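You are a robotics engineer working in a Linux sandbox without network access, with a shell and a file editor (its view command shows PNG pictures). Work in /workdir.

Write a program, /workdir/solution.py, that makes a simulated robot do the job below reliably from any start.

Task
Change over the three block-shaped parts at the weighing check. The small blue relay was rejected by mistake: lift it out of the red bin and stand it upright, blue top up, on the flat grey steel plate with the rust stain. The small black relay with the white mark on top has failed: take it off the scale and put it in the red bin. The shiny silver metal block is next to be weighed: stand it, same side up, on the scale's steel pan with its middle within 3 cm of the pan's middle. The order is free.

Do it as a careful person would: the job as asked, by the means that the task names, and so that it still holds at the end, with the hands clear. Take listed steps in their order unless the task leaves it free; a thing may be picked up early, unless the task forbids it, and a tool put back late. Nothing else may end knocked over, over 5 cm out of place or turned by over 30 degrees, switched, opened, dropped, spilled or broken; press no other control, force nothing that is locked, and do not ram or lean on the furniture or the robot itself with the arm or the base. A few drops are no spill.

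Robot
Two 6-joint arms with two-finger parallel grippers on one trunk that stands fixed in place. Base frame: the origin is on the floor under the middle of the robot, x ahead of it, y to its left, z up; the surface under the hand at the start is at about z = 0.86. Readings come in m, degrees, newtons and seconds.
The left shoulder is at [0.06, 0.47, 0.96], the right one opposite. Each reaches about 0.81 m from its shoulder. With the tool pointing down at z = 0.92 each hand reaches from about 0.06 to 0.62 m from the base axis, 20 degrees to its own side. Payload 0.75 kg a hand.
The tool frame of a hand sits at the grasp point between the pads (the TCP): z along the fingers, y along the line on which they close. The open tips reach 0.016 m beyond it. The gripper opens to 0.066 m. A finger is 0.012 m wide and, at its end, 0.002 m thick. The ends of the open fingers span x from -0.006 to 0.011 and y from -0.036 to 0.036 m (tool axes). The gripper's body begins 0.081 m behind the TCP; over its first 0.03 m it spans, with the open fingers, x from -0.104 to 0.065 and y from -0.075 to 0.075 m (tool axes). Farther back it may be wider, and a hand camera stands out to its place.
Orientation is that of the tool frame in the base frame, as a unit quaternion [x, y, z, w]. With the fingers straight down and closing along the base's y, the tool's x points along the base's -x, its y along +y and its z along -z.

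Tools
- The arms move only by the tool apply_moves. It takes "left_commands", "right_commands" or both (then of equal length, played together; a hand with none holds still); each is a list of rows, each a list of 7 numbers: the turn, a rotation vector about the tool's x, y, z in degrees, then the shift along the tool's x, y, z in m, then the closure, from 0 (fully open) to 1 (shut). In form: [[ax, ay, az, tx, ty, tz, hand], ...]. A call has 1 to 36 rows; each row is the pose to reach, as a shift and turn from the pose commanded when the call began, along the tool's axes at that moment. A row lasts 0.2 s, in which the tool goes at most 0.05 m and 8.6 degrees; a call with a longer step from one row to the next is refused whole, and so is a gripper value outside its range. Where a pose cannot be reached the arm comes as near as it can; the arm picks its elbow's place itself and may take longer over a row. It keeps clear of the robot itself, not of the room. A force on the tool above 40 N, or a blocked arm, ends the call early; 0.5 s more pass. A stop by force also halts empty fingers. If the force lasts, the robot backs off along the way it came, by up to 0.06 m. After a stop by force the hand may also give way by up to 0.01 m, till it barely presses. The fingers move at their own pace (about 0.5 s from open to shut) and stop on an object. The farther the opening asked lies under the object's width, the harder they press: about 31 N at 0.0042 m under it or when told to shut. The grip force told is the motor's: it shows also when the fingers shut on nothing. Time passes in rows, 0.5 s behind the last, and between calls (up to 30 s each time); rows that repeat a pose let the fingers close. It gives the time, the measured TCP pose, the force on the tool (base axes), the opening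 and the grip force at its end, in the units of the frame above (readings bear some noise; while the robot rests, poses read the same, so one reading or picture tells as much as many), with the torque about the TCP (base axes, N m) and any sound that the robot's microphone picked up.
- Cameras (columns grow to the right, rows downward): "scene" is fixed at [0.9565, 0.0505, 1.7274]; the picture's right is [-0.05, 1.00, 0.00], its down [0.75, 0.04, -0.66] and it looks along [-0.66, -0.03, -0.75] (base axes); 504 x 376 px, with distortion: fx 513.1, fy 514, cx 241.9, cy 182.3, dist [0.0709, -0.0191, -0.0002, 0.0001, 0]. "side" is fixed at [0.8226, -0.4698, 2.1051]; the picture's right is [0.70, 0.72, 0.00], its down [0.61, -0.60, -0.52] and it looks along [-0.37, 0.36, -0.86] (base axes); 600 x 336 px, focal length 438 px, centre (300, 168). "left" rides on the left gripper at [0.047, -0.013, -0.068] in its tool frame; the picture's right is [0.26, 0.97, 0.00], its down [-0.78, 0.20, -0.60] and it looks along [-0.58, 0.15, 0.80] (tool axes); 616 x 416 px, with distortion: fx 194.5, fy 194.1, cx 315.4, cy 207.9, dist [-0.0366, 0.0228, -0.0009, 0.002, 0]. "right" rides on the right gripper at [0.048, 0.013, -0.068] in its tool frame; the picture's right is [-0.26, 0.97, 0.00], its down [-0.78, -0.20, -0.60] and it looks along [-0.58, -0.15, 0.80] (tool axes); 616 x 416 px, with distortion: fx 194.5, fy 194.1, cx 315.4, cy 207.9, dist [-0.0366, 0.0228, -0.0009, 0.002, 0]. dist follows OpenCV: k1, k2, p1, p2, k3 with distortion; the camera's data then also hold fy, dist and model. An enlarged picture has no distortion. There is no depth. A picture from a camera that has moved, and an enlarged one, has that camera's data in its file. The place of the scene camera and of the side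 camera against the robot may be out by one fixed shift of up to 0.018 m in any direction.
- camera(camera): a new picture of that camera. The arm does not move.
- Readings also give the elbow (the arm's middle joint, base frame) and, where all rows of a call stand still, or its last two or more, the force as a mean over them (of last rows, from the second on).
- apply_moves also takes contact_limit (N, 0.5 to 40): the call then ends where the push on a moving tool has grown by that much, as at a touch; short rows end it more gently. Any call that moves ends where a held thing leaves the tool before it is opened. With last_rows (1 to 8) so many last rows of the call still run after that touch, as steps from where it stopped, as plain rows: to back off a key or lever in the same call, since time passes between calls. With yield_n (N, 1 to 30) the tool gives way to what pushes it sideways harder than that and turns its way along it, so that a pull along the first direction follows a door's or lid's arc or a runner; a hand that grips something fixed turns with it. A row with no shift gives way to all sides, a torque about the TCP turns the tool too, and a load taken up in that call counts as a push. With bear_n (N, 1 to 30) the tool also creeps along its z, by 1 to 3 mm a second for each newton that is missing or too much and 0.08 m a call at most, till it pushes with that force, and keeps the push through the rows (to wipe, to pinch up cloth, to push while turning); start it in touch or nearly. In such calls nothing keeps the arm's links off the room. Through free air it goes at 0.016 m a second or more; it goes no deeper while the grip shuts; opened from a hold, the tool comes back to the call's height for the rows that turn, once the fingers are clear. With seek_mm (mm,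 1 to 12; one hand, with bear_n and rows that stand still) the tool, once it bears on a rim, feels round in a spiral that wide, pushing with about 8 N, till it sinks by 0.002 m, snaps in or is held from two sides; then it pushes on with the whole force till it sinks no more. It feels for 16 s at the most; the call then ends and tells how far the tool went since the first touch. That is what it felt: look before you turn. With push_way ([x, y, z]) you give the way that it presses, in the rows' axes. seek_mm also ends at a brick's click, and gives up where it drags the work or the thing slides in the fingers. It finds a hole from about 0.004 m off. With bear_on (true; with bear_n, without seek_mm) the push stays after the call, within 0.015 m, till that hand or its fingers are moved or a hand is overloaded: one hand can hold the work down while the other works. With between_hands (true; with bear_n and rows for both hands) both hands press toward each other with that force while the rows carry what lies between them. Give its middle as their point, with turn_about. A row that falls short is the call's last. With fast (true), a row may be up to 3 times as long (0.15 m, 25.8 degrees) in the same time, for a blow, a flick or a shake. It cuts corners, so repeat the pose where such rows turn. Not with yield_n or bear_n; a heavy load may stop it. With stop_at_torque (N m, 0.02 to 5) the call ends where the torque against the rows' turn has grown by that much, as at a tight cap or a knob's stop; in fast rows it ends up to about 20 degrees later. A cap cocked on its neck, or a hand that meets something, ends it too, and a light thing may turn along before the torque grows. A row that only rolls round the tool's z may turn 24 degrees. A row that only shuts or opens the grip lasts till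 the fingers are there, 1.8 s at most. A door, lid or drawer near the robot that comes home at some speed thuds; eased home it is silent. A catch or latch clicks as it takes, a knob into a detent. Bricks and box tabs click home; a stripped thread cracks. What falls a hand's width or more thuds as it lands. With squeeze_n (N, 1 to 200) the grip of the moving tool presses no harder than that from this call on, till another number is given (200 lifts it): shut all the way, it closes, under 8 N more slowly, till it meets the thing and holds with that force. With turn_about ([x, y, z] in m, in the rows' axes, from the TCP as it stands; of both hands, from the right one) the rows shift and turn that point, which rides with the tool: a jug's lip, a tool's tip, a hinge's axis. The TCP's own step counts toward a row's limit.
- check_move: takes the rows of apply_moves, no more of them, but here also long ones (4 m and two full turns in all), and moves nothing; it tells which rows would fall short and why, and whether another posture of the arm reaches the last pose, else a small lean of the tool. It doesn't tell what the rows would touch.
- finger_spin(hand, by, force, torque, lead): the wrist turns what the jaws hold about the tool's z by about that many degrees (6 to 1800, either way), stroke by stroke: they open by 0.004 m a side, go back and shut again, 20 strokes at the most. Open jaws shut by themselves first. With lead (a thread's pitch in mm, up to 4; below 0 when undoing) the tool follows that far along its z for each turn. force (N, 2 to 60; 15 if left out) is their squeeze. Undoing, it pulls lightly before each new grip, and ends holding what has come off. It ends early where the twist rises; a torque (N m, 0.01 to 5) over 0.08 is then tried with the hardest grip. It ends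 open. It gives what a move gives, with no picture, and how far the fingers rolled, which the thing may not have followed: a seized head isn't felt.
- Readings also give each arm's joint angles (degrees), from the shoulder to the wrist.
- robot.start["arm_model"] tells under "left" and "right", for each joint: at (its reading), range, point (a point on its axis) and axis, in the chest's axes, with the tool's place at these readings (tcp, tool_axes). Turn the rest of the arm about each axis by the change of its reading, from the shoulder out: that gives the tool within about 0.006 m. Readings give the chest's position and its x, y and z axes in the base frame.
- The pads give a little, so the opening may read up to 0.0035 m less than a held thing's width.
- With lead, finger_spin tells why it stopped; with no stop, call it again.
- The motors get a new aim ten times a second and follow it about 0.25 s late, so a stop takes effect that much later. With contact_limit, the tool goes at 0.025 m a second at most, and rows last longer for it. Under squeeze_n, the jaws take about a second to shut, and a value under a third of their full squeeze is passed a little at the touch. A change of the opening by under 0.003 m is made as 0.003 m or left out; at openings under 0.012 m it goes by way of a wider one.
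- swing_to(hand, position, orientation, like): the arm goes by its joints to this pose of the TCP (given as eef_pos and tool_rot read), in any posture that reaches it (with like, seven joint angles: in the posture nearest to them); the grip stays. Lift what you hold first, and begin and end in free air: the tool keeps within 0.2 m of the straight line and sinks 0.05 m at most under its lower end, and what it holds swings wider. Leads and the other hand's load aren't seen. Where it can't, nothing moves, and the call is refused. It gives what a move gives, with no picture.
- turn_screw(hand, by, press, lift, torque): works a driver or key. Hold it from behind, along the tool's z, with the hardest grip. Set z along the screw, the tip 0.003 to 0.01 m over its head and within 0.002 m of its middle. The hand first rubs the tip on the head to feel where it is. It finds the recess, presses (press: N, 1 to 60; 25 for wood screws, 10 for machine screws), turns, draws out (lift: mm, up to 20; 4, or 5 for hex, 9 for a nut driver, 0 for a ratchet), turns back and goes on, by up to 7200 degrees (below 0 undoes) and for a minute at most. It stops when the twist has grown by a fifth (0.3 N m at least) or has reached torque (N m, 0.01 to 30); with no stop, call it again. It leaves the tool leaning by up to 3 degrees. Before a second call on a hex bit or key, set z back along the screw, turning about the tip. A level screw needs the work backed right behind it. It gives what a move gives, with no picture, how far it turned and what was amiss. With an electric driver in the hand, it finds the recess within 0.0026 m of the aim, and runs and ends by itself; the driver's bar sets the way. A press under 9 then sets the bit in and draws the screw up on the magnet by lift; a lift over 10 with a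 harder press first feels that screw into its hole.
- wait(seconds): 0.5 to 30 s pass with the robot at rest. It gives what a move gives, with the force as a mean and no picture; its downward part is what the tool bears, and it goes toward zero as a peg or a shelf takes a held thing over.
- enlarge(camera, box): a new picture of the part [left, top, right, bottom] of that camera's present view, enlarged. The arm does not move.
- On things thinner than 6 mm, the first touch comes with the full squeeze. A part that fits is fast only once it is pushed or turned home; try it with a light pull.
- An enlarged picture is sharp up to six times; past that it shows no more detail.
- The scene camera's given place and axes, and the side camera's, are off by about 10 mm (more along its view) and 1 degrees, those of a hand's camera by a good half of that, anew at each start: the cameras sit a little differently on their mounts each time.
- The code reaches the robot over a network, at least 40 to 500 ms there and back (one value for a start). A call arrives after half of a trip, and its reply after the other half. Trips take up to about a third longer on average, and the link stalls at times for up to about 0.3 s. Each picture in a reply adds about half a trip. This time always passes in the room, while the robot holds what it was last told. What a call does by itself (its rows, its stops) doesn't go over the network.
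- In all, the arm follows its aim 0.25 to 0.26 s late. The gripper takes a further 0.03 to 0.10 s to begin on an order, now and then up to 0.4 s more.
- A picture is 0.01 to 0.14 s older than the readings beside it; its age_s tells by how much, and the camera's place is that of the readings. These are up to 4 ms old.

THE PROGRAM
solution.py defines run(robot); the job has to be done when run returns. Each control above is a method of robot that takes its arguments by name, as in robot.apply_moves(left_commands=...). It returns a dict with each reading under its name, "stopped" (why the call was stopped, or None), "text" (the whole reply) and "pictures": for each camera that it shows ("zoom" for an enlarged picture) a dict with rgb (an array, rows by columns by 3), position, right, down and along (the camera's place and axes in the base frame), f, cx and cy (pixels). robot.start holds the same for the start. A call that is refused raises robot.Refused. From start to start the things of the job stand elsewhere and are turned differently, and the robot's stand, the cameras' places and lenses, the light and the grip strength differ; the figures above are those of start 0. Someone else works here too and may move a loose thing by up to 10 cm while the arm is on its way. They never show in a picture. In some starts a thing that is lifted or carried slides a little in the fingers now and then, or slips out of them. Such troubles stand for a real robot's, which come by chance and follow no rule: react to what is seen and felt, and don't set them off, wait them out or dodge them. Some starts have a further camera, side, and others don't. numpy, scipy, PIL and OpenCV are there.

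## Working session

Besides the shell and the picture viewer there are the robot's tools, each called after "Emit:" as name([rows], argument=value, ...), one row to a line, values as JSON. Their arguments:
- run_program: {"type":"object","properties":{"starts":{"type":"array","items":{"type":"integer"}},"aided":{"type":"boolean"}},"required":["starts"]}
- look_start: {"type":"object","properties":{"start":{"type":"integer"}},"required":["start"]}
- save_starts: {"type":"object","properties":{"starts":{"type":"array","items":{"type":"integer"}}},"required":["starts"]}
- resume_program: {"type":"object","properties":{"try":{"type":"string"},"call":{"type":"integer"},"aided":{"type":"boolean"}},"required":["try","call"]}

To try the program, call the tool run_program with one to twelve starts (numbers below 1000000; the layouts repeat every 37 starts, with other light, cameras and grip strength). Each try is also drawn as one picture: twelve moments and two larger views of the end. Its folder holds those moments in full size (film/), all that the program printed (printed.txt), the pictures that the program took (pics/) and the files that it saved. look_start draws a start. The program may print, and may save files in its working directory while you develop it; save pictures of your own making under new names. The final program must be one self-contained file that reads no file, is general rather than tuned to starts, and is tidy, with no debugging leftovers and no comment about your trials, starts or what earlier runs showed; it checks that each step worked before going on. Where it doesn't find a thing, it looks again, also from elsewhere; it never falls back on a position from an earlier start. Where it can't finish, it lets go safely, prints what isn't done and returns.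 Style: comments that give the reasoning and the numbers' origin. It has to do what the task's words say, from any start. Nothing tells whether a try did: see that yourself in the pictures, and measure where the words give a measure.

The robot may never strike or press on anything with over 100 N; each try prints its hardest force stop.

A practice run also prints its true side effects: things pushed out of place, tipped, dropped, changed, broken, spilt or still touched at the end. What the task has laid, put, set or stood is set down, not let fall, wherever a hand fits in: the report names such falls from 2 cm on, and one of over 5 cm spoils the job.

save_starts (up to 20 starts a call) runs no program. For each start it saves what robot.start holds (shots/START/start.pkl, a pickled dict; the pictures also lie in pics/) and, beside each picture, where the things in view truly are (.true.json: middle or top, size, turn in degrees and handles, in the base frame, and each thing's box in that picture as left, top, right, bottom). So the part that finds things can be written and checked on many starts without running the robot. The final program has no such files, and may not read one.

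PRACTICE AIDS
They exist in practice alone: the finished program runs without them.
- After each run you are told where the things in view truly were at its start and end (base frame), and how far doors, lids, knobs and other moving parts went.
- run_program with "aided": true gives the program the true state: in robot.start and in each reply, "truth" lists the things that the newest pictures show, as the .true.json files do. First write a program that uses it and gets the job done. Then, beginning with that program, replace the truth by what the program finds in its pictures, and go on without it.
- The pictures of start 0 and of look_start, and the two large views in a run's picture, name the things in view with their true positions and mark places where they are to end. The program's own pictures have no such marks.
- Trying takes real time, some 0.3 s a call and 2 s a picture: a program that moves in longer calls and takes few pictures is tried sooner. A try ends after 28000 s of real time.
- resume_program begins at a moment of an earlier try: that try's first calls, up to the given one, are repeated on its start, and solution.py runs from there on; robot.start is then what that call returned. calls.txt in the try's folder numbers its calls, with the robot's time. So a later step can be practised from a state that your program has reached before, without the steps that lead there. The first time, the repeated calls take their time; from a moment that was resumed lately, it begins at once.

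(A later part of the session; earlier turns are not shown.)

View /workdir/v/a.png

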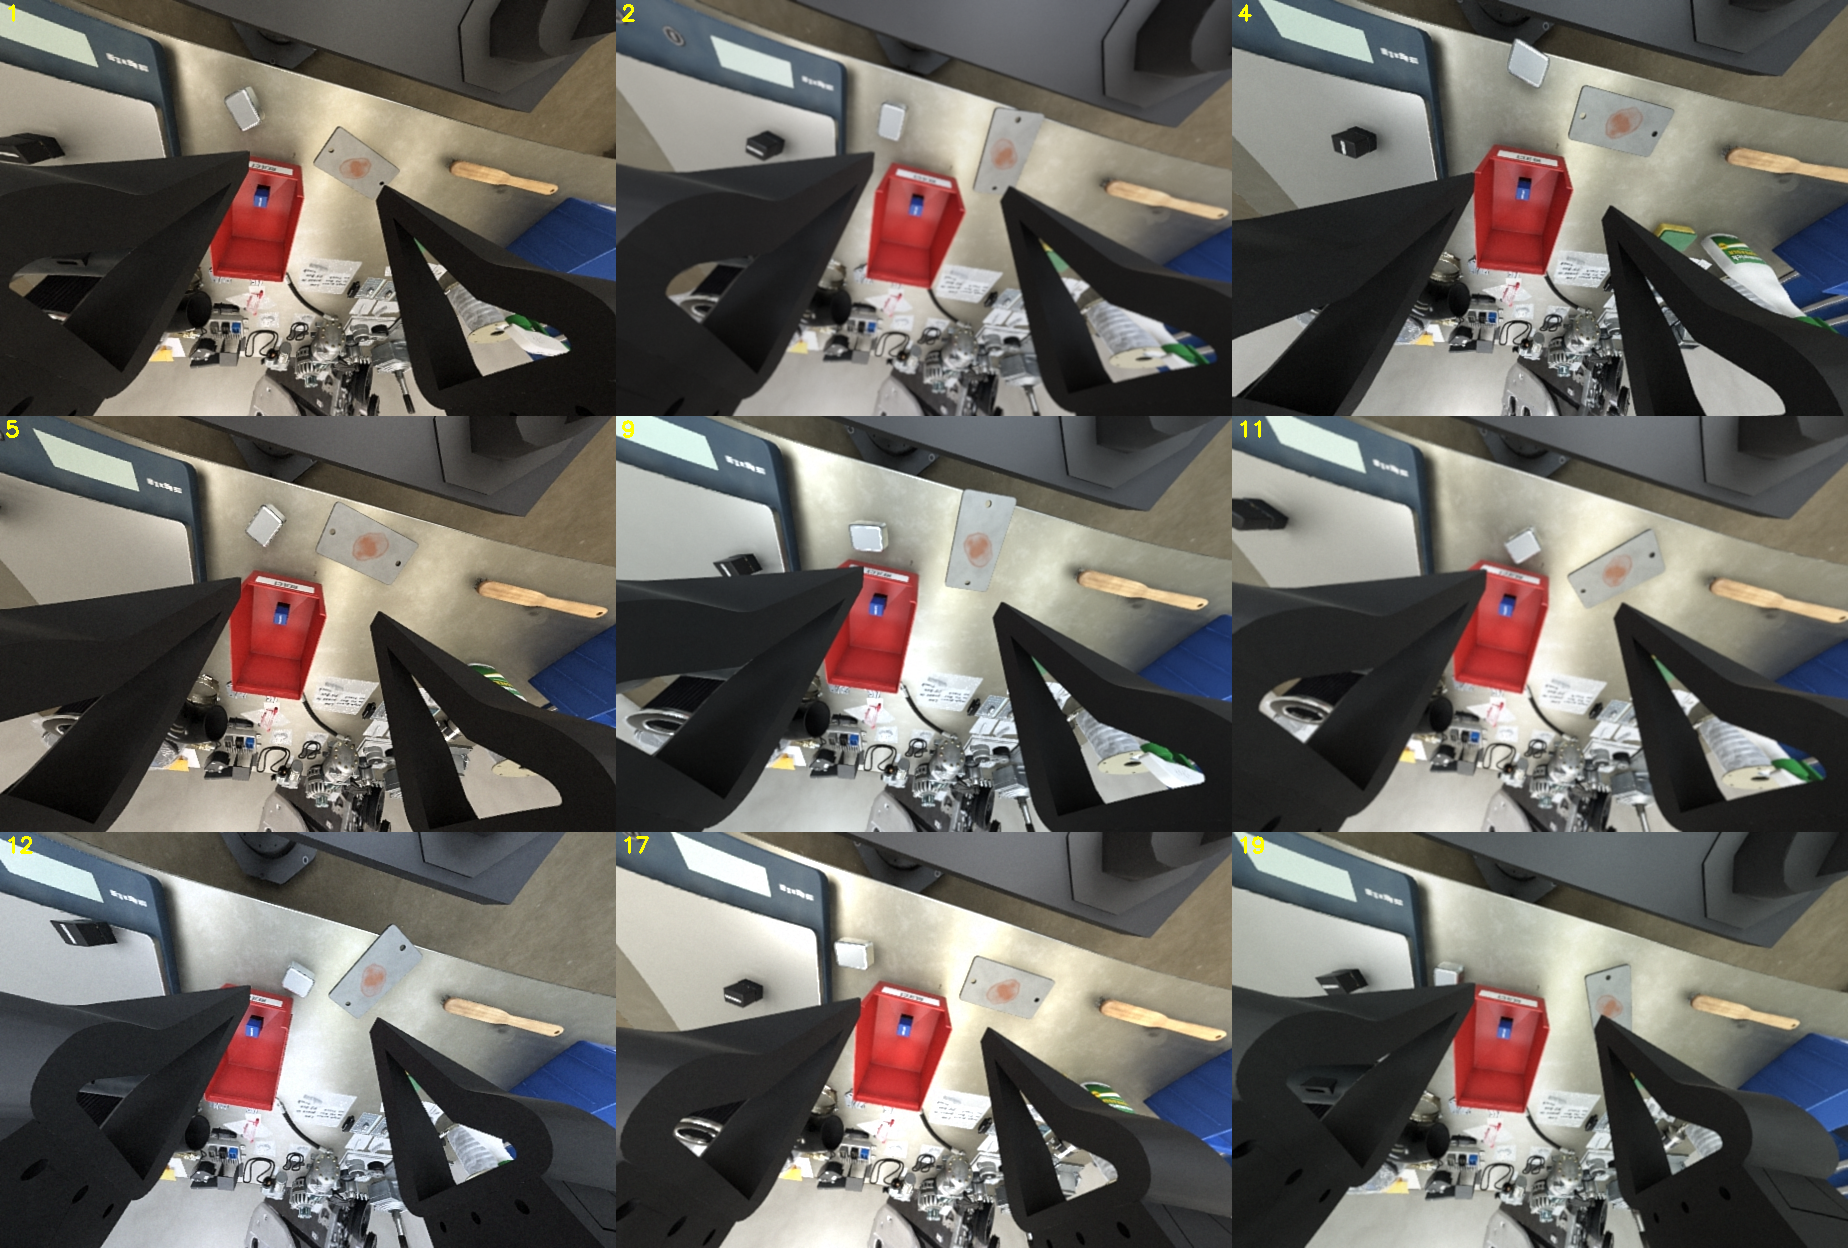

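View /workdir/v/b.png

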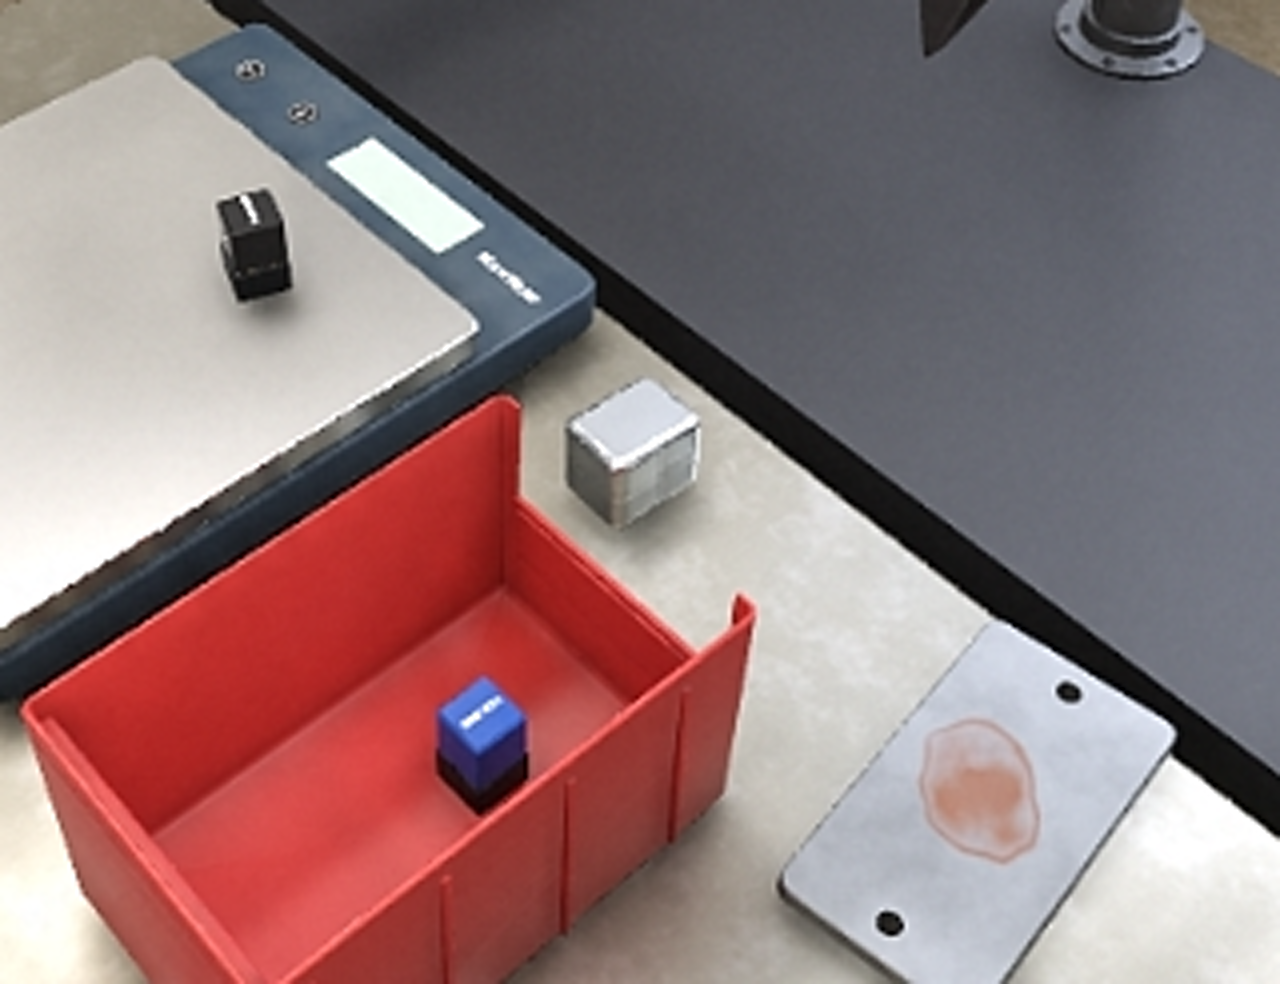

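```bash
cd /workdir; python3 -c "
import pickle,numpy as np
from scipy.spatial.transform import Rotation as Ro
np.set_printoptions(precision=4,suppress=True,linewidth=200)
for i in range(20):
    d=pickle.load(open(f'shots/{i}/start.pkl','rb'))
    for h in ['left','right']:
        p=d['pictures'][h];R=Ro.from_quat(d[h+'_tool_rot']).as_matrix()
        print(i,h,R.T@(p['position']-np.array(d[h+'_eef_pos'])),R.T@p['right'],R.T@p['along'],p['cx'],p['cy'],p['dist'][:2]) if i<6 or i==12 else 0
"
cat > solution.py <<'E'
import numpy as np, time, pickle
from scipy.spatial.transform import Rotation as Ro
def run(robot):
    s=robot.start
    print([k for k in dir(robot) if not k.startswith('_')])
    t=time.time()
    r=robot.apply_moves(left_commands=[[0,0,0,0,0,0.02*k,0] for k in range(1,6)])
    print(time.time()-t, r['text'], list(r.keys()), list(r['pictures'].keys()))
    t=time.time()
    r=robot.camera(camera='left')
    print(time.time()-t, r['text'], list(r.keys()), list(r['pictures'].keys()))
    t=time.time()
    r=robot.enlarge(camera='left',box=[200,100,400,250])
    print(time.time()-t, r['text'], list(r.keys()), {k:(v.shape if hasattr(v,'shape') and v.ndim>1 else v) for k,v in r['pictures']['zoom'].items()})
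    r=robot.enlarge(camera='left',box=[0,0,616,416])
    print({k:(v.shape if hasattr(v,'shape') and v.ndim>1 else v) for k,v in r['pictures']['zoom'].items()})
    r=robot.enlarge(camera='left',box=[250,100,350,200])
    print({k:(v.shape if hasattr(v,'shape') and v.ndim>1 else v) for k,v in r['pictures']['zoom'].items()})
    r=robot.check_move(left_commands=[[0,0,0,-0.3,-0.2,0.0,0]])
    print(r)
    r=robot.enlarge(camera='scene',box=[280,20,430,170])
    r=robot.apply_moves(left_commands=[[0,0,15*k,0,0,0.0,0] for k in range(1,7)])
    print(r['text'])
    r=robot.enlarge(camera='scene',box=[280,20,430,170])
    r=robot.enlarge(camera='side',box=[270,40,390,160])
    r=robot.wait(seconds=1)
    print(r['text'])
    print(r.get('truth'))
E
```

```text
0 left [ 0.0475 -0.0125 -0.0671] [ 0.2541  0.9672 -0.0005] [-0.5772  0.152   0.8023] 315.4 207.9 [-0.0366  0.0228]
0 right [ 0.0473  0.0128 -0.0684] [-0.2567  0.9665  0.002 ] [-0.5774 -0.1551  0.8016] 315.4 207.9 [-0.0366  0.0228]
1 left [ 0.0471 -0.0129 -0.0672] [0.2579 0.9662 0.0004] [-0.5765  0.1535  0.8025] 315.4 207.9 [-0.0366  0.0228]
1 right [ 0.0477  0.0126 -0.0681] [-0.2542  0.9672  0.0004] [-0.5776 -0.1522  0.8019] 315.4 207.9 [-0.0366  0.0228]
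2 left [ 0.0472 -0.0125 -0.067 ] [ 0.256   0.9666 -0.001 ] [-0.5767  0.1536  0.8023] 315.4 207.9 [-0.0366  0.0228]
2 right [ 0.0475  0.0126 -0.0683] [-0.2564  0.9666 -0.0006] [-0.5771 -0.1526  0.8023] 315.4 207.9 [-0.0366  0.0228]
3 left [ 0.0476 -0.0126 -0.0668] [0.2558 0.9667 0.0009] [-0.5758  0.1515  0.8034] 315.4 207.9 [-0.0366  0.0228]
3 right [ 0.0475  0.0128 -0.068 ] [-0.2568  0.9664  0.0023] [-0.5755 -0.1548  0.803 ] 315.4 207.9 [-0.0366  0.0228]
4 left [ 0.0475 -0.0128 -0.0674] [ 0.2551  0.967  -0.0018] [-0.5749  0.1533  0.8037] 315.4 207.9 [-0.0366  0.0228]
4 right [ 0.0474  0.0126 -0.068 ] [-0.2561  0.9666 -0.0011] [-0.5755 -0.1517  0.8036] 315.4 207.9 [-0.0366  0.0228]
5 left [ 0.0474 -0.0124 -0.0668] [0.2572 0.9664 0.0009] [-0.5781  0.1531  0.8015] 315.4 207.9 [-0.0366  0.0228]
5 right [ 0.0477  0.0125 -0.0682] [-0.2559  0.9667  0.0011] [-0.5755 -0.1533  0.8033] 315.4 207.9 [-0.0366  0.0228]
12 left [ 0.0471 -0.0126 -0.0672] [0.2555 0.9668 0.0003] [-0.5766  0.1521  0.8027] 315.4 207.9 [-0.0366  0.0228]
12 right [ 0.0478  0.0124 -0.0681] [-0.2557  0.9667  0.0005] [-0.5761 -0.1528  0.8029] 315.4 207.9 [-0.0366  0.0228]
```

Emit:
run_program(starts=[0], aided=true)

```text
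start 0: the program ran to its end; ended at 9 s after 11 calls; force stops 0; side effects: none; picture: runs/002_start0/film.png
truly, at the start (base frame, m): skirted relay middle [0.45, 0.15, 0.887], turned -90.0 degrees; bare steel backing plate middle [0.262, 0.349, 0.865], turned -89.0 degrees; skirted relay middle [0.361, -0.171, 0.933], turned -13.0 degrees; red reject bin middle [0.49, 0.15, 0.922], turned -90.0 degrees; billet alloy block middle [0.293, 0.035, 0.883], turned -72.0 degrees; parts scale pan top [0.445, -0.16, 0.91], turned 180.0 degrees; scale power key middle [0.265, -0.22, 0.894], slid to -0.0 (shut 0.0, open 0.002); parts scale middle [0.41, -0.16, 0.885], turned 180.0 degrees; scale tare key middle [0.265, -0.27, 0.894], slid to -0.0 (shut 0.0, open 0.002)
truly, at the end (base frame, m): skirted relay middle [0.45, 0.15, 0.887], turned -90.0 degrees; bare steel backing plate middle [0.262, 0.349, 0.865], turned -89.0 degrees; skirted relay middle [0.361, -0.171, 0.933], turned -13.0 degrees; red reject bin middle [0.49, 0.15, 0.922], turned -90.0 degrees; billet alloy block middle [0.293, 0.035, 0.883], turned -72.0 degrees; parts scale pan top [0.445, -0.16, 0.91], turned 180.0 degrees; scale power key middle [0.265, -0.22, 0.894], slid to -0.0 (shut 0.0, open 0.002); parts scale middle [0.41, -0.16, 0.885], turned 180.0 degrees; scale tare key middle [0.265, -0.27, 0.894], slid to -0.0 (shut 0.0, open 0.002)
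truly, parts that move: scale power key slides from 0 (shut) to 2 (open) mm: -0 at the start, -0 to -0 on the way, -0 at the end; scale tare key slides from 0 (shut) to 2 (open) mm: -0 at the start, -0 to -0 on the way, -0 at the end
_wrist_torque: [-0.15, 0.0, -0.02]
right_width: 0.066
right_grasp_force: 0.0
right_joint angles: [60.3, 27.2, 0.0, 28.1, 0.1, 125.4, 60.2]
right_elbow: [0.1537, -0.305, 1.1991]
left joints allow a turn about the tool's z of: [130.0, -210.0]
chest position: [-0.0003, 0.0001, 0.9599]
chest axes: [[1.0, 0.0, 0.0], [0.0, 1.0, 0.0], [0.0, 0.0, 1.0]]
time_s: 9.2
left_eef_pos: [0.3027, 0.1847, 1.0662]
left_tool_rot: [0.707, 0.707, 0.001, -0.013]
left_wrist_force: [1.7, -3.1, -1.2]
left_mean force: [2.47, -3.49, -1.44]
left_wrist_torque: [0.23, 0.03, 0.01]
left_width: 0.066
left_grasp_force: 0.0
left_joint angles: [49.6, 3.9, 0.0, 84.0, 0.0, 93.6, -40.5]
left_elbow: [0.112, 0.4091, 1.2549]
right_eef_pos: [0.2752, -0.0924, 1.1702]
right_tool_rot: [0.0, 1.0, -0.006, -0.003]
right_wrist_force: [2.6, 3.5, 4.9]
right_mean force: [2.83, 5.23, 5.04]
right_wrist_torque: [-0.18, 0.0, 0.01]
right_width: 0.066
right_grasp_force: 0.1
right_joint angles: [60.3, 27.2, 0.0, 28.2, 0.1, 125.4, 60.2]
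right_elbow: [0.1537, -0.305, 1.1991]
chest position: [-0.0003, 0.0001, 0.9599]
chest axes: [[1.0, 0.0, 0.0], [0.0, 1.0, 0.0], [0.0, 0.0, 1.0]]
[{'name': 'skirted relay', 'centre': [0.45, 0.15, 0.887], 'size': [0.028, 0.028, 0.046], 'yaw': -90.0, 'tilt': 0, 'foot_top_z': [0.864, 0.91]}, {'name': 'bare steel backing plate', 'centre': [0.262, 0.349, 0.865], 'size': [0.17, 0.09, 0.01], 'yaw': -89.0, 'tilt': 0, 'foot_top_z': [0.86, 0.87]}, {'name': 'skirted relay', 'centre': [0.361, -0.171, 0.933], 'size': [0.028, 0.028, 0.046], 'yaw': -13.0, 'tilt': 0, 'foot_top_z': [0.91, 0.956]}, {'name': 'red reject bin', 'centre': [0.49, 0.15, 0.922], 'size': [0.15, 0.235, 0.125], 'yaw': -90.0, 'tilt': 0, 'foot_top_z': [0.86, 0.985], 'handles': [[0.376, 0.15, 0.925]]}, {'name': 'billet alloy block', 'centre': [0.293, 0.035, 0.883], 'size': [0.043, 0.054, 0.046], 'yaw': -72.0, 'tilt': 0, 'foot_top_z': [0.86, 0.906]}, {'name': 'parts scale pan', 'top': [0.445, -0.16, 0.91], 'size': [0.27, 0.28], 'yaw': 180.0}, {'name': 'scale power key', 'centre': [0.265, -0.22, 0.894], 'handles': [[0.265, -0.22, 0.895]], 'moves': 'slides', 'axis': [0.0, 0.0, -1.0], 'now': -0.0, 'shut_open': [0.0, 0.002]}, {'name': 'parts scale', 'centre': [0.41, -0.16, 0.885], 'size': [0.36, 0.3, 0.05], 'yaw': 180.0, 'tilt': 0, 'foot_top_z': [0.86, 0.91]}, {'name': 'scale tare key', 'centre': [0.265, -0.27, 0.894], 'handles': [[0.265, -0.27, 0.895]], 'moves': 'slides', 'axis': [0.0, 0.0, -1.0], 'now': -0.0, 'shut_open': [0.0, 0.002]}]
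```

```bash
cd /workdir; ls -R runs/002_start0 | head -70; cut -c1-900 runs/002_start0/printed.txt | grep -v '^right_\|^chest' | head -70; cat runs/002_start0/calls.txt | cut -c1-200
```

```text
runs/002_start0:
calls.txt
film
film.png
pics
printed.txt
solution.py

runs/002_start0/film:
00_0s.png
01_0s.png
02_0s.png
03_6s.png
04_6s.png
05_6s.png
06_6s.png
07_6s.png
08_6s.png
09_9s.png
10_9s.png
11_9s.png

runs/002_start0/pics:
000_left.json
000_left.png
000_right.json
000_right.png
000_scene.json
000_scene.png
000_side.json
000_side.png
002_left.json
002_left.png
003_zoom.json
003_zoom.png
004_zoom.json
004_zoom.png
005_zoom.json
005_zoom.png
007_zoom.json
007_zoom.png
010_zoom.json
010_zoom.png
011_zoom.json
011_zoom.png
['Refused', 'start']
1.677579641342163 time_s: 1.7
left_eef_pos: [0.3037, 0.1849, 1.0661]
left_tool_rot: [-0.001, 1.0, 0.01, -0.011]
left_wrist_force: [11.5, -14.2, 7.4]
left_wrist_torque: [0.32, 0.22, 0.03]
left_width: 0.066
left_grasp_force: 0.0
left_joint angles: [49.4, 4.2, 0.0, 83.7, 0.2, 93.8, 49.4]
left_elbow: [0.113, 0.4081, 1.255]
left joints allow a turn about the tool's z of: [220.0, -120.0]
1.6547741889953613 taken ['stopped', 'text', 'taken', 'truth', 'pictures'] ['left']
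1.3512694835662842 2.73 times; it has an f, cx and cy of its own ['stopped', 'text', '2.73 times; it has an f, cx and cy of its own', 'truth', 'pictures'] {'position': array([0.2575, 0.1715, 1.1333]), 'right': array([-0.2558,  0.9665,  0.0244]), 'down': array([0.7881, 0.1938, 0.5843]), 'along': array([ 0.56  ,  0.1688, -0.8111]), 'f': 531.5, 'cx': 352.0, 'cy': 299.7, 'age_s': 0.046, 'rgb': (417, 616, 3)}
{'position': array([0.2575, 0.1716, 1.1333]), 'right': array([-0.2558,  0.9665,  0.0244]), 'down': array([0.7881, 0.1938, 0.5843]), 'along': array([ 0.56  ,  0.1688, -0.8111]), 'f': 192.3, 'cx': 315.2, 'cy': 207.7, 'age_s': 0.033, 'rgb': (417, 616, 3)}
{'position': array([0.2575, 0.1716, 1.1333]), 'right': array([-0.2558,  0.9665,  0.0244]), 'down': array([0.7881, 0.1939, 0.5843]), 'along': array([ 0.56  ,  0.1688, -0.8111]), 'f': 799.8, 'cx': 372.9, 'cy': 449.5, 'age_s': 0.031, 'rgb': (417, 616, 3)}
{'stopped': None, 'text': 'left hand would fall short: row 1 (row 1: the arm is stretched; short by 0.212 m and 0.0 degrees; no clear posture reaches the last pose from here)', 'left hand would fall short': 'row 1 (row 1: the arm is stretched; short by 0.212 m and 0.0 degrees; no clear posture reaches the last pose from here)', 'truth': [{'name': 'skirted relay', 'centre': [0.45, 0.15, 0.887], 'size': [0.028, 0.028, 0.046], 'yaw': -90.0, 'tilt': 0, 'foot_top_z': [0.864, 0.91]}, {'name': 'bare steel backing plate', 'centre': [0.262, 0.349, 0.865], 'size': [0.17, 0.09, 0.01], 'yaw': -89.0, 'tilt': 0, 'foot_top_z': [0.86, 0.87]}, {'name': 'skirted relay', 'centre': [0.361, -0.171, 0.933], 'size': [0.028, 0.028, 0.046], 'yaw': -13.0, 'tilt': 0, 'foot_top_z': [0.91, 0.956]}, {'name': 'red reject bin', 'centre': [0.49, 0.15, 0.922], 'size': [0.15, 0.235, 0.125], 'yaw': -90.0, 'tilt':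 0, 'foot_
time_s: 6.3
left_eef_pos: [0.3031, 0.1851, 1.0659]
left_tool_rot: [0.706, 0.708, 0.003, -0.014]
left_wrist_force: [3.5, -4.7, -0.9]
left_wrist_torque: [0.2, 0.07, 0.0]
left_width: 0.066
left_grasp_force: 0.1
left_joint angles: [49.6, 4.0, 0.0, 84.0, -0.2, 93.6, -40.2]
left_elbow: [0.112, 0.4091, 1.2549]
left joints allow a turn about the tool's z of: [130.0, -210.0]
time_s: 9.2
left_eef_pos: [0.3027, 0.1847, 1.0662]
left_tool_rot: [0.707, 0.707, 0.001, -0.013]
left_wrist_force: [1.7, -3.1, -1.2]
left_mean force: [2.47, -3.49, -1.44]
left_wrist_torque: [0.23, 0.03, 0.01]
left_width: 0.066
left_grasp_force: 0.0
left_joint angles: [49.6, 3.9, 0.0, 84.0, 0.0, 93.6, -40.5]
left_elbow: [0.112, 0.4091, 1.2549]
[{'name': 'skirted relay', 'centre': [0.45, 0.15, 0.887], 'size': [0.028, 0.028, 0.046], 'yaw': -90.0, 'tilt': 0, 'foot_top_z': [0.864, 0.91]}, {'name': 'bare steel backing plate', 'centre': [0.262, 0.349, 0.865], 'size': [0.17, 0.09, 0.01], 'yaw': -89.0, 'tilt': 0, 'foot_top_z': [0.86, 0.87]}, {'name': 'skirted relay', 'centre': [0.361, -0.171, 0.933], 'size': [0.028, 0.028, 0.046], 'yaw': -13.0, 'tilt': 0, 'foot_top_z': [0.91, 0.956]}, {'name': 'red reject bin', 'centre': [0.49, 0.15, 0.922], 'size': [0.15, 0.235, 0.125], 'yaw': -90.0, 'tilt': 0, 'foot_top_z': [0.86, 0.985], 'handles': [[0.376, 0.15, 0.925]]}, {'name': 'billet alloy block', 'centre': [0.293, 0.035, 0.883], 'size': [0.043, 0.054, 0.046], 'yaw': -72.0, 'tilt': 0, 'foot_top_z': [0.86, 0.906]}, {'name': 'parts scale pan', 'top': [0.445, -0.16, 0.91], 'size': [0.27, 0.28], 'yaw': 180.0}, {'name': 'scale power key', 'centre'
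1 1.7 s apply_moves
2 2.0 s camera
3 2.4 s enlarge
4 2.8 s enlarge
5 3.2 s enlarge
6 3.7 s check_move
7 4.0 s enlarge
8 6.3 s apply_moves
9 6.6 s enlarge
10 7.3 s enlarge
11 9.2 s wait
```

```bash
cd /workdir/runs/002_start0/pics; python3 -c "
import cv2,numpy as np
ims=[cv2.imread(f) for f in ['002_left.png','003_zoom.png','005_zoom.png','007_zoom.png','010_zoom.png','011_zoom.png']]
print([i.shape for i in ims])
for k in (3,4,5): ims[k]=(255*(ims[k]/255)**0.6).astype('uint8')
ims=[cv2.copyMakeBorder(i,0,417-i.shape[0],0,616-i.shape[1],0) for i in ims]
cv2.imwrite('/workdir/v/a.png',np.vstack([np.hstack(ims[:3]),np.hstack(ims[3:])]))
"
```

```text
[(416, 616, 3), (417, 616, 3), (417, 616, 3), (376, 504, 3), (376, 504, 3), (336, 600, 3)]
```

View /workdir/v/a.png

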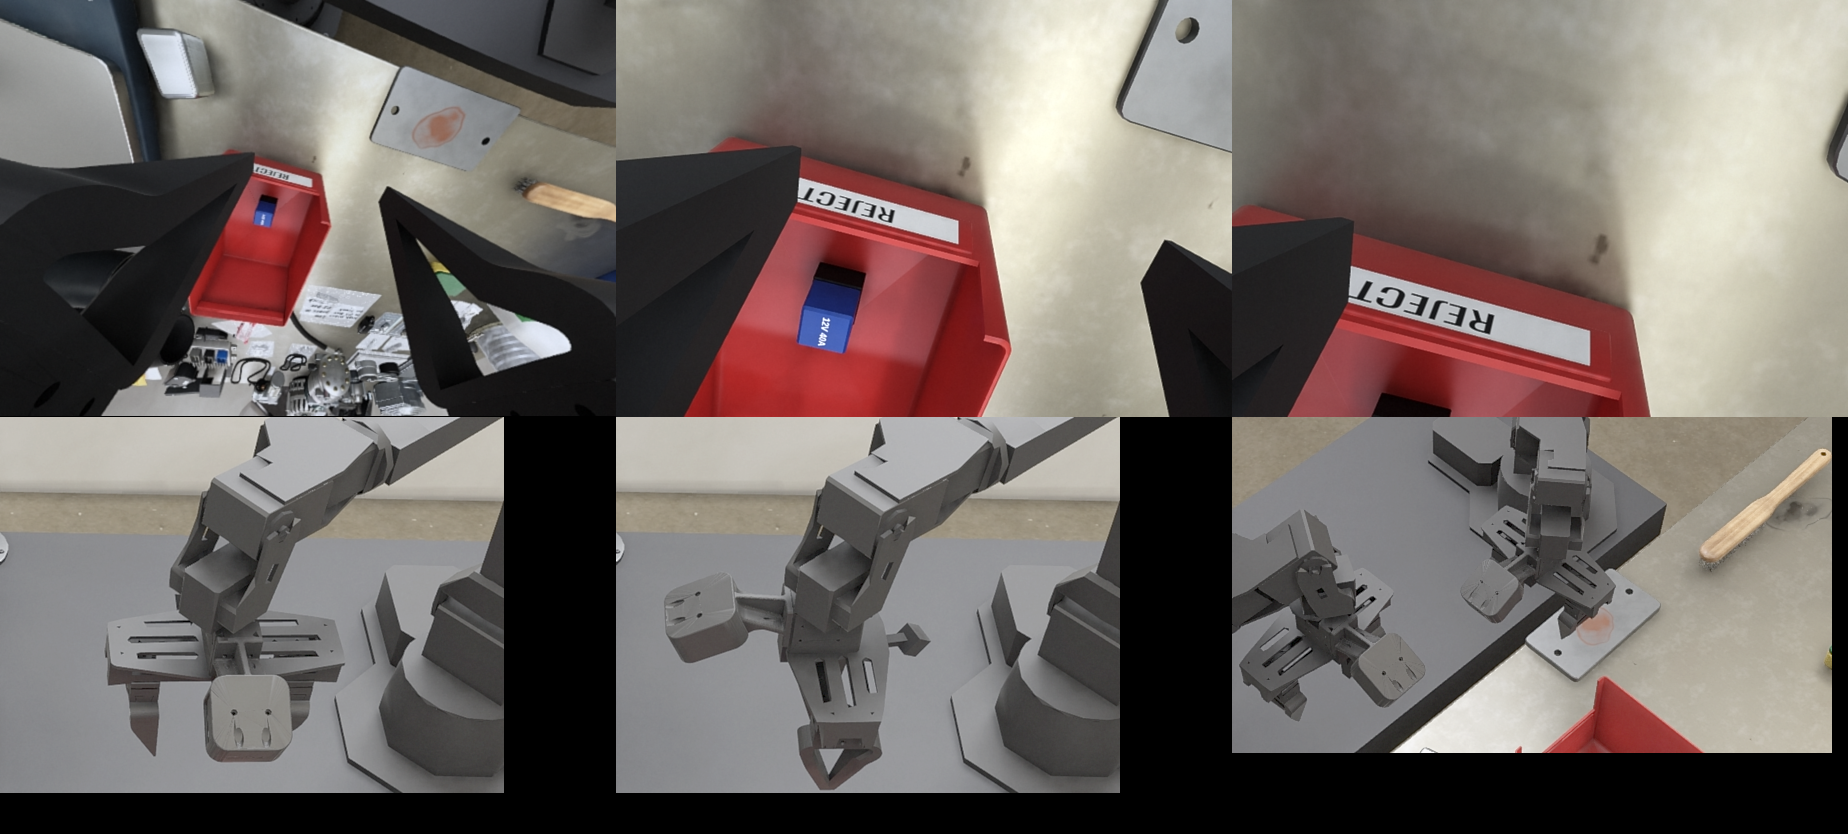

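```bash
cd /workdir; cat > mlib.py <<'E'
import numpy as np, time, pickle
from scipy.spatial.transform import Rotation as Ro
np.set_printoptions(precision=4,suppress=True,linewidth=200)
DOWN=np.diag([-1.,1,-1])
def rv(v): return Ro.from_rotvec(v).as_matrix()
def tool(yaw,pitch=0):
    return rv([0,0,np.radians(yaw)])@rv([0,-np.radians(pitch),0])@DOWN
class Arm:
    def __init__(s,robot,side):
        s.robot=robot;s.side=side;s.read(robot.start);s.cp=s.p.copy();s.cR=s.R.copy();s.grip=0
    def read(s,r):
        s.r=r
        s.p=np.array(r[s.side+'_eef_pos']);s.R=Ro.from_quat(r[s.side+'_tool_rot']).as_matrix();s.q=np.array(r[s.side+'_joint angles'])
        s.F=np.array(r[s.side+'_wrist_force']);s.w=r[s.side+'_width']
    def cmd(s,p,R,step=0.03,hold=0,**kw):
        t=s.cR.T@(np.array(p)-s.cp);w=Ro.from_matrix(s.cR.T@R).as_rotvec(degrees=True)
        n=int(max(1,np.ceil(np.linalg.norm(t)/step),np.ceil(np.linalg.norm(w)/8)))
        rows=[list(w*k/n)+list(t*k/n)+[s.grip] for k in range(1,n+1)]
        rows+=[rows[-1]]*hold
        r=s.robot.apply_moves(**{s.side+'_commands':rows},**kw)
        s.read(r);s.cp=np.array(p,float);s.cR=R
        if r['stopped']: print('STOP',r['stopped'])
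        return r
    def go(s,p,R,n=1,**kw):
        for k in range(n+1):
            r=s.cmd(s.cp+np.array(p)-s.p,R@s.R.T@s.cR,**kw)
        return r
E
cat > exp.py <<'E'
def run(robot):
    L=Arm(robot,'left');Rr=Arm(robot,'right');log=[]
    T={}
    for t in robot.start['truth']:
        n=t['name']
        if n=='skirted relay': n='blue' if t['centre'][2]<0.9 else 'black'
        T[n]=t
    def snap(A,tag,box=None):
        r=robot.camera(camera=A.side) if box is None else robot.enlarge(camera=A.side,box=box)
        log.append(dict(tag=tag,side=A.side,p=A.p,R=A.R,q=A.q,cp=A.cp,cR=A.cR,pic=list(r['pictures'].values())[0]))
    def visit(A,tag,p,R,boxes=[None]):
        A.cmd(p,R,hold=2)
        print(tag,A.p-A.cp,Ro.from_matrix(A.R@A.cR.T).as_rotvec(degrees=True),A.F,A.q)
        for b in boxes: snap(A,tag,b)
    b=np.array(T['blue']['centre']);k=np.array(T['black']['centre']);m=np.array(T['billet alloy block']['centre'])
    Z=[220,110,410,240]
    Rr.cmd([0.3,-0.4,1.13],tool(0))
    visit(L,'bin1',[0.40,b[1],1.08],tool(0),[None,[150,100,400,330]])
    visit(L,'bin2',[0.45,b[1],1.02],tool(0),[None,Z])
    visit(L,'bin3',[0.45,b[1],0.96],tool(0),[None,Z])
    visit(L,'bin2',[0.43,b[1],1.04],tool(0),[])
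    visit(L,'bin4',[0.45,b[1]+0.08,1.06],tool(-90),[None,[100,30,500,330]])
    visit(L,'plate',[0.28,0.33,0.98],tool(0),[None])
    visit(L,'blk0',[m[0],m[1],1.02],tool(-72),[None])
    visit(L,'blk1',[m[0],m[1],0.955],tool(-72),[None,Z])
    L.cmd([m[0],m[1],1.06],tool(-72));L.cmd([0.3,0.35,1.12],tool(0))
    visit(Rr,'pan1',[0.40,k[1],1.10],tool(0),[None])
    visit(Rr,'blk1',[k[0],k[1],1.0],tool(-13),[None,Z])
    for box in ([30,160,250,360],[250,170,470,370]):
        log.append(dict(tag='scene',pic=robot.enlarge(camera='scene',box=box)['pictures']['zoom']))
    pickle.dump((T,log),open('log.pkl','wb'))
E
cat mlib.py exp.py > solution.py
```

```text
(no output)
```

Emit:
run_program(starts=[0], aided=true)

```text
start 0: the program ran to its end; ended at 40 s after 30 calls; force stops 0; side effects: none; picture: runs/003_start0/film.png
truly, at the start (base frame, m): skirted relay middle [0.45, 0.15, 0.887], turned -90.0 degrees; bare steel backing plate middle [0.262, 0.349, 0.865], turned -89.0 degrees; skirted relay middle [0.361, -0.171, 0.933], turned -13.0 degrees; red reject bin middle [0.49, 0.15, 0.922], turned -90.0 degrees; billet alloy block middle [0.293, 0.035, 0.883], turned -72.0 degrees; parts scale pan top [0.445, -0.16, 0.91], turned 180.0 degrees; scale power key middle [0.265, -0.22, 0.894], slid to -0.0 (shut 0.0, open 0.002); parts scale middle [0.41, -0.16, 0.885], turned 180.0 degrees; scale tare key middle [0.265, -0.27, 0.894], slid to -0.0 (shut 0.0, open 0.002)
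truly, at the end (base frame, m): skirted relay middle [0.45, 0.15, 0.887], turned -90.0 degrees; bare steel backing plate middle [0.262, 0.349, 0.865], turned -89.0 degrees; skirted relay middle [0.361, -0.171, 0.933], turned -13.0 degrees; red reject bin middle [0.49, 0.15, 0.922], turned -90.0 degrees; billet alloy block middle [0.293, 0.035, 0.883], turned -72.0 degrees; parts scale pan top [0.445, -0.16, 0.91], turned 180.0 degrees; parts scale middle [0.41, -0.16, 0.885], turned 180.0 degrees; scale power key middle [0.265, -0.22, 0.894], slid to -0.0 (shut 0.0, open 0.002); scale tare key middle [0.265, -0.27, 0.894], slid to -0.0 (shut 0.0, open 0.002); intake tube middle [0.716, -0.282, 0.911], turned -90.0 degrees; wire brush middle [0.3, 0.65, 0.88], turned -90.0 degrees; sponge middle [0.535, 0.56, 0.876]
truly, parts that move: scale power key slides from 0 (shut) to 2 (open) mm: -0 at the start, -0 to -0 on the way, -0 at the end; scale tare key slides from 0 (shut) to 2 (open) mm: -0 at the start, -0 to -0 on the way, -0 at the end
bin1 [-0.0026  0.0022  0.0034] [ 0.2292  0.4584 -0.1146] [-15.9  13.5  -9. ] [ 43.2  23.4   0.   52.8   0.2 104.3  43.1]
bin2 [-0.0026  0.0001  0.0024] [ 0.1146  0.4584 -0.1146] [-14.   11.4  -4.8] [39.5 31.2  0.  51.9  0.2 97.4 39.4]
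bin3 [-0.0004 -0.0012  0.0019] [-0.1146  0.2292  0.    ] [ 7.1 -5.7  5.1] [39.4 31.2  0.  63.4  0.2 85.6 39.4]
bin2 [ 0.003   0.0009 -0.015 ] [ 1.2604  1.7187 -0.1146] [-0.4  0.9 -8.3] [40.5 29.7  0.  53.9  0.2 98.5 40.4]
bin4 [ 0.0032 -0.0031 -0.0115] [0.6483 1.2966 0.1621] [ 20.6 -13.4   6.3] [ 31.6  22.4   0.   61.3   0.1  97.8 -58.3]
plate [ 0.0011 -0.0007 -0.0014] [ 0.      0.4584 -0.3438] [11.2 -5.8  4. ] [ 32.3 -15.6   0.  122.4   0.3  73.7  31.9]
blk0 [0.0018 0.0016 0.003 ] [-0.2021 -0.2782  0.2318] [-10.6  22.1  -9.5] [ 61.6  27.9   0.   57.3  -0.2  94.5 -10.2]
blk1 [0.0021 0.0006 0.0068] [-0.5893 -0.4214  0.139 ] [ 2.1 -2.8  6.7] [ 61.6  28.1   0.   68.7  -0.2  82.6 -10.2]
pan1 [-0.0014 -0.0034  0.0042] [ 0.6875 -0.1146 -0.1146] [-16.5 -14.4 -13.2] [ 40.9  20.2   0.   53.8   0.5 105.5  41.1]
blk1 [ 0.0019 -0.001  -0.0076] [-0.7808  1.2419  0.1425] [14.1 14.1  4.2] [44.4 14.5  0.  83.8  0.4 83.1 57.1]
```

```bash
cd /workdir; cat > show.py <<'E'
import cv2,numpy as np,pickle
def grid(ims,out,cols=3,s=1,labels=None):
    ims=[cv2.resize(np.ascontiguousarray(i[:,:,::-1]),None,fx=s,fy=s,interpolation=cv2.INTER_AREA if s<1 else cv2.INTER_CUBIC) for i in ims]
    if labels:
        for i,l in zip(ims,labels): cv2.putText(i,str(l),(5,16),0,0.5,(0,255,255),1,cv2.LINE_AA)
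    H=max(i.shape[0] for i in ims);W=max(i.shape[1] for i in ims)
    ims=[cv2.copyMakeBorder(i,0,H-i.shape[0],0,W-i.shape[1],0) for i in ims]
    while len(ims)%cols: ims.append(ims[0]*0)
    cv2.imwrite(out,np.vstack([np.hstack(ims[k:k+cols]) for k in range(0,len(ims),cols)]))
E
python3 -c "
from show import *
T,log=pickle.load(open('runs/003_start0/log.pkl','rb'))
grid([l['pic']['rgb'] for l in log[:9]],'v/a.png',labels=[(i,l['tag']) for i,l in enumerate(log[:9])])
grid([l['pic']['rgb'] for l in log[9:]],'v/b.png',labels=[(i+9,l['tag']) for i,l in enumerate(log[9:])])
"
```

```text
(no output)
```

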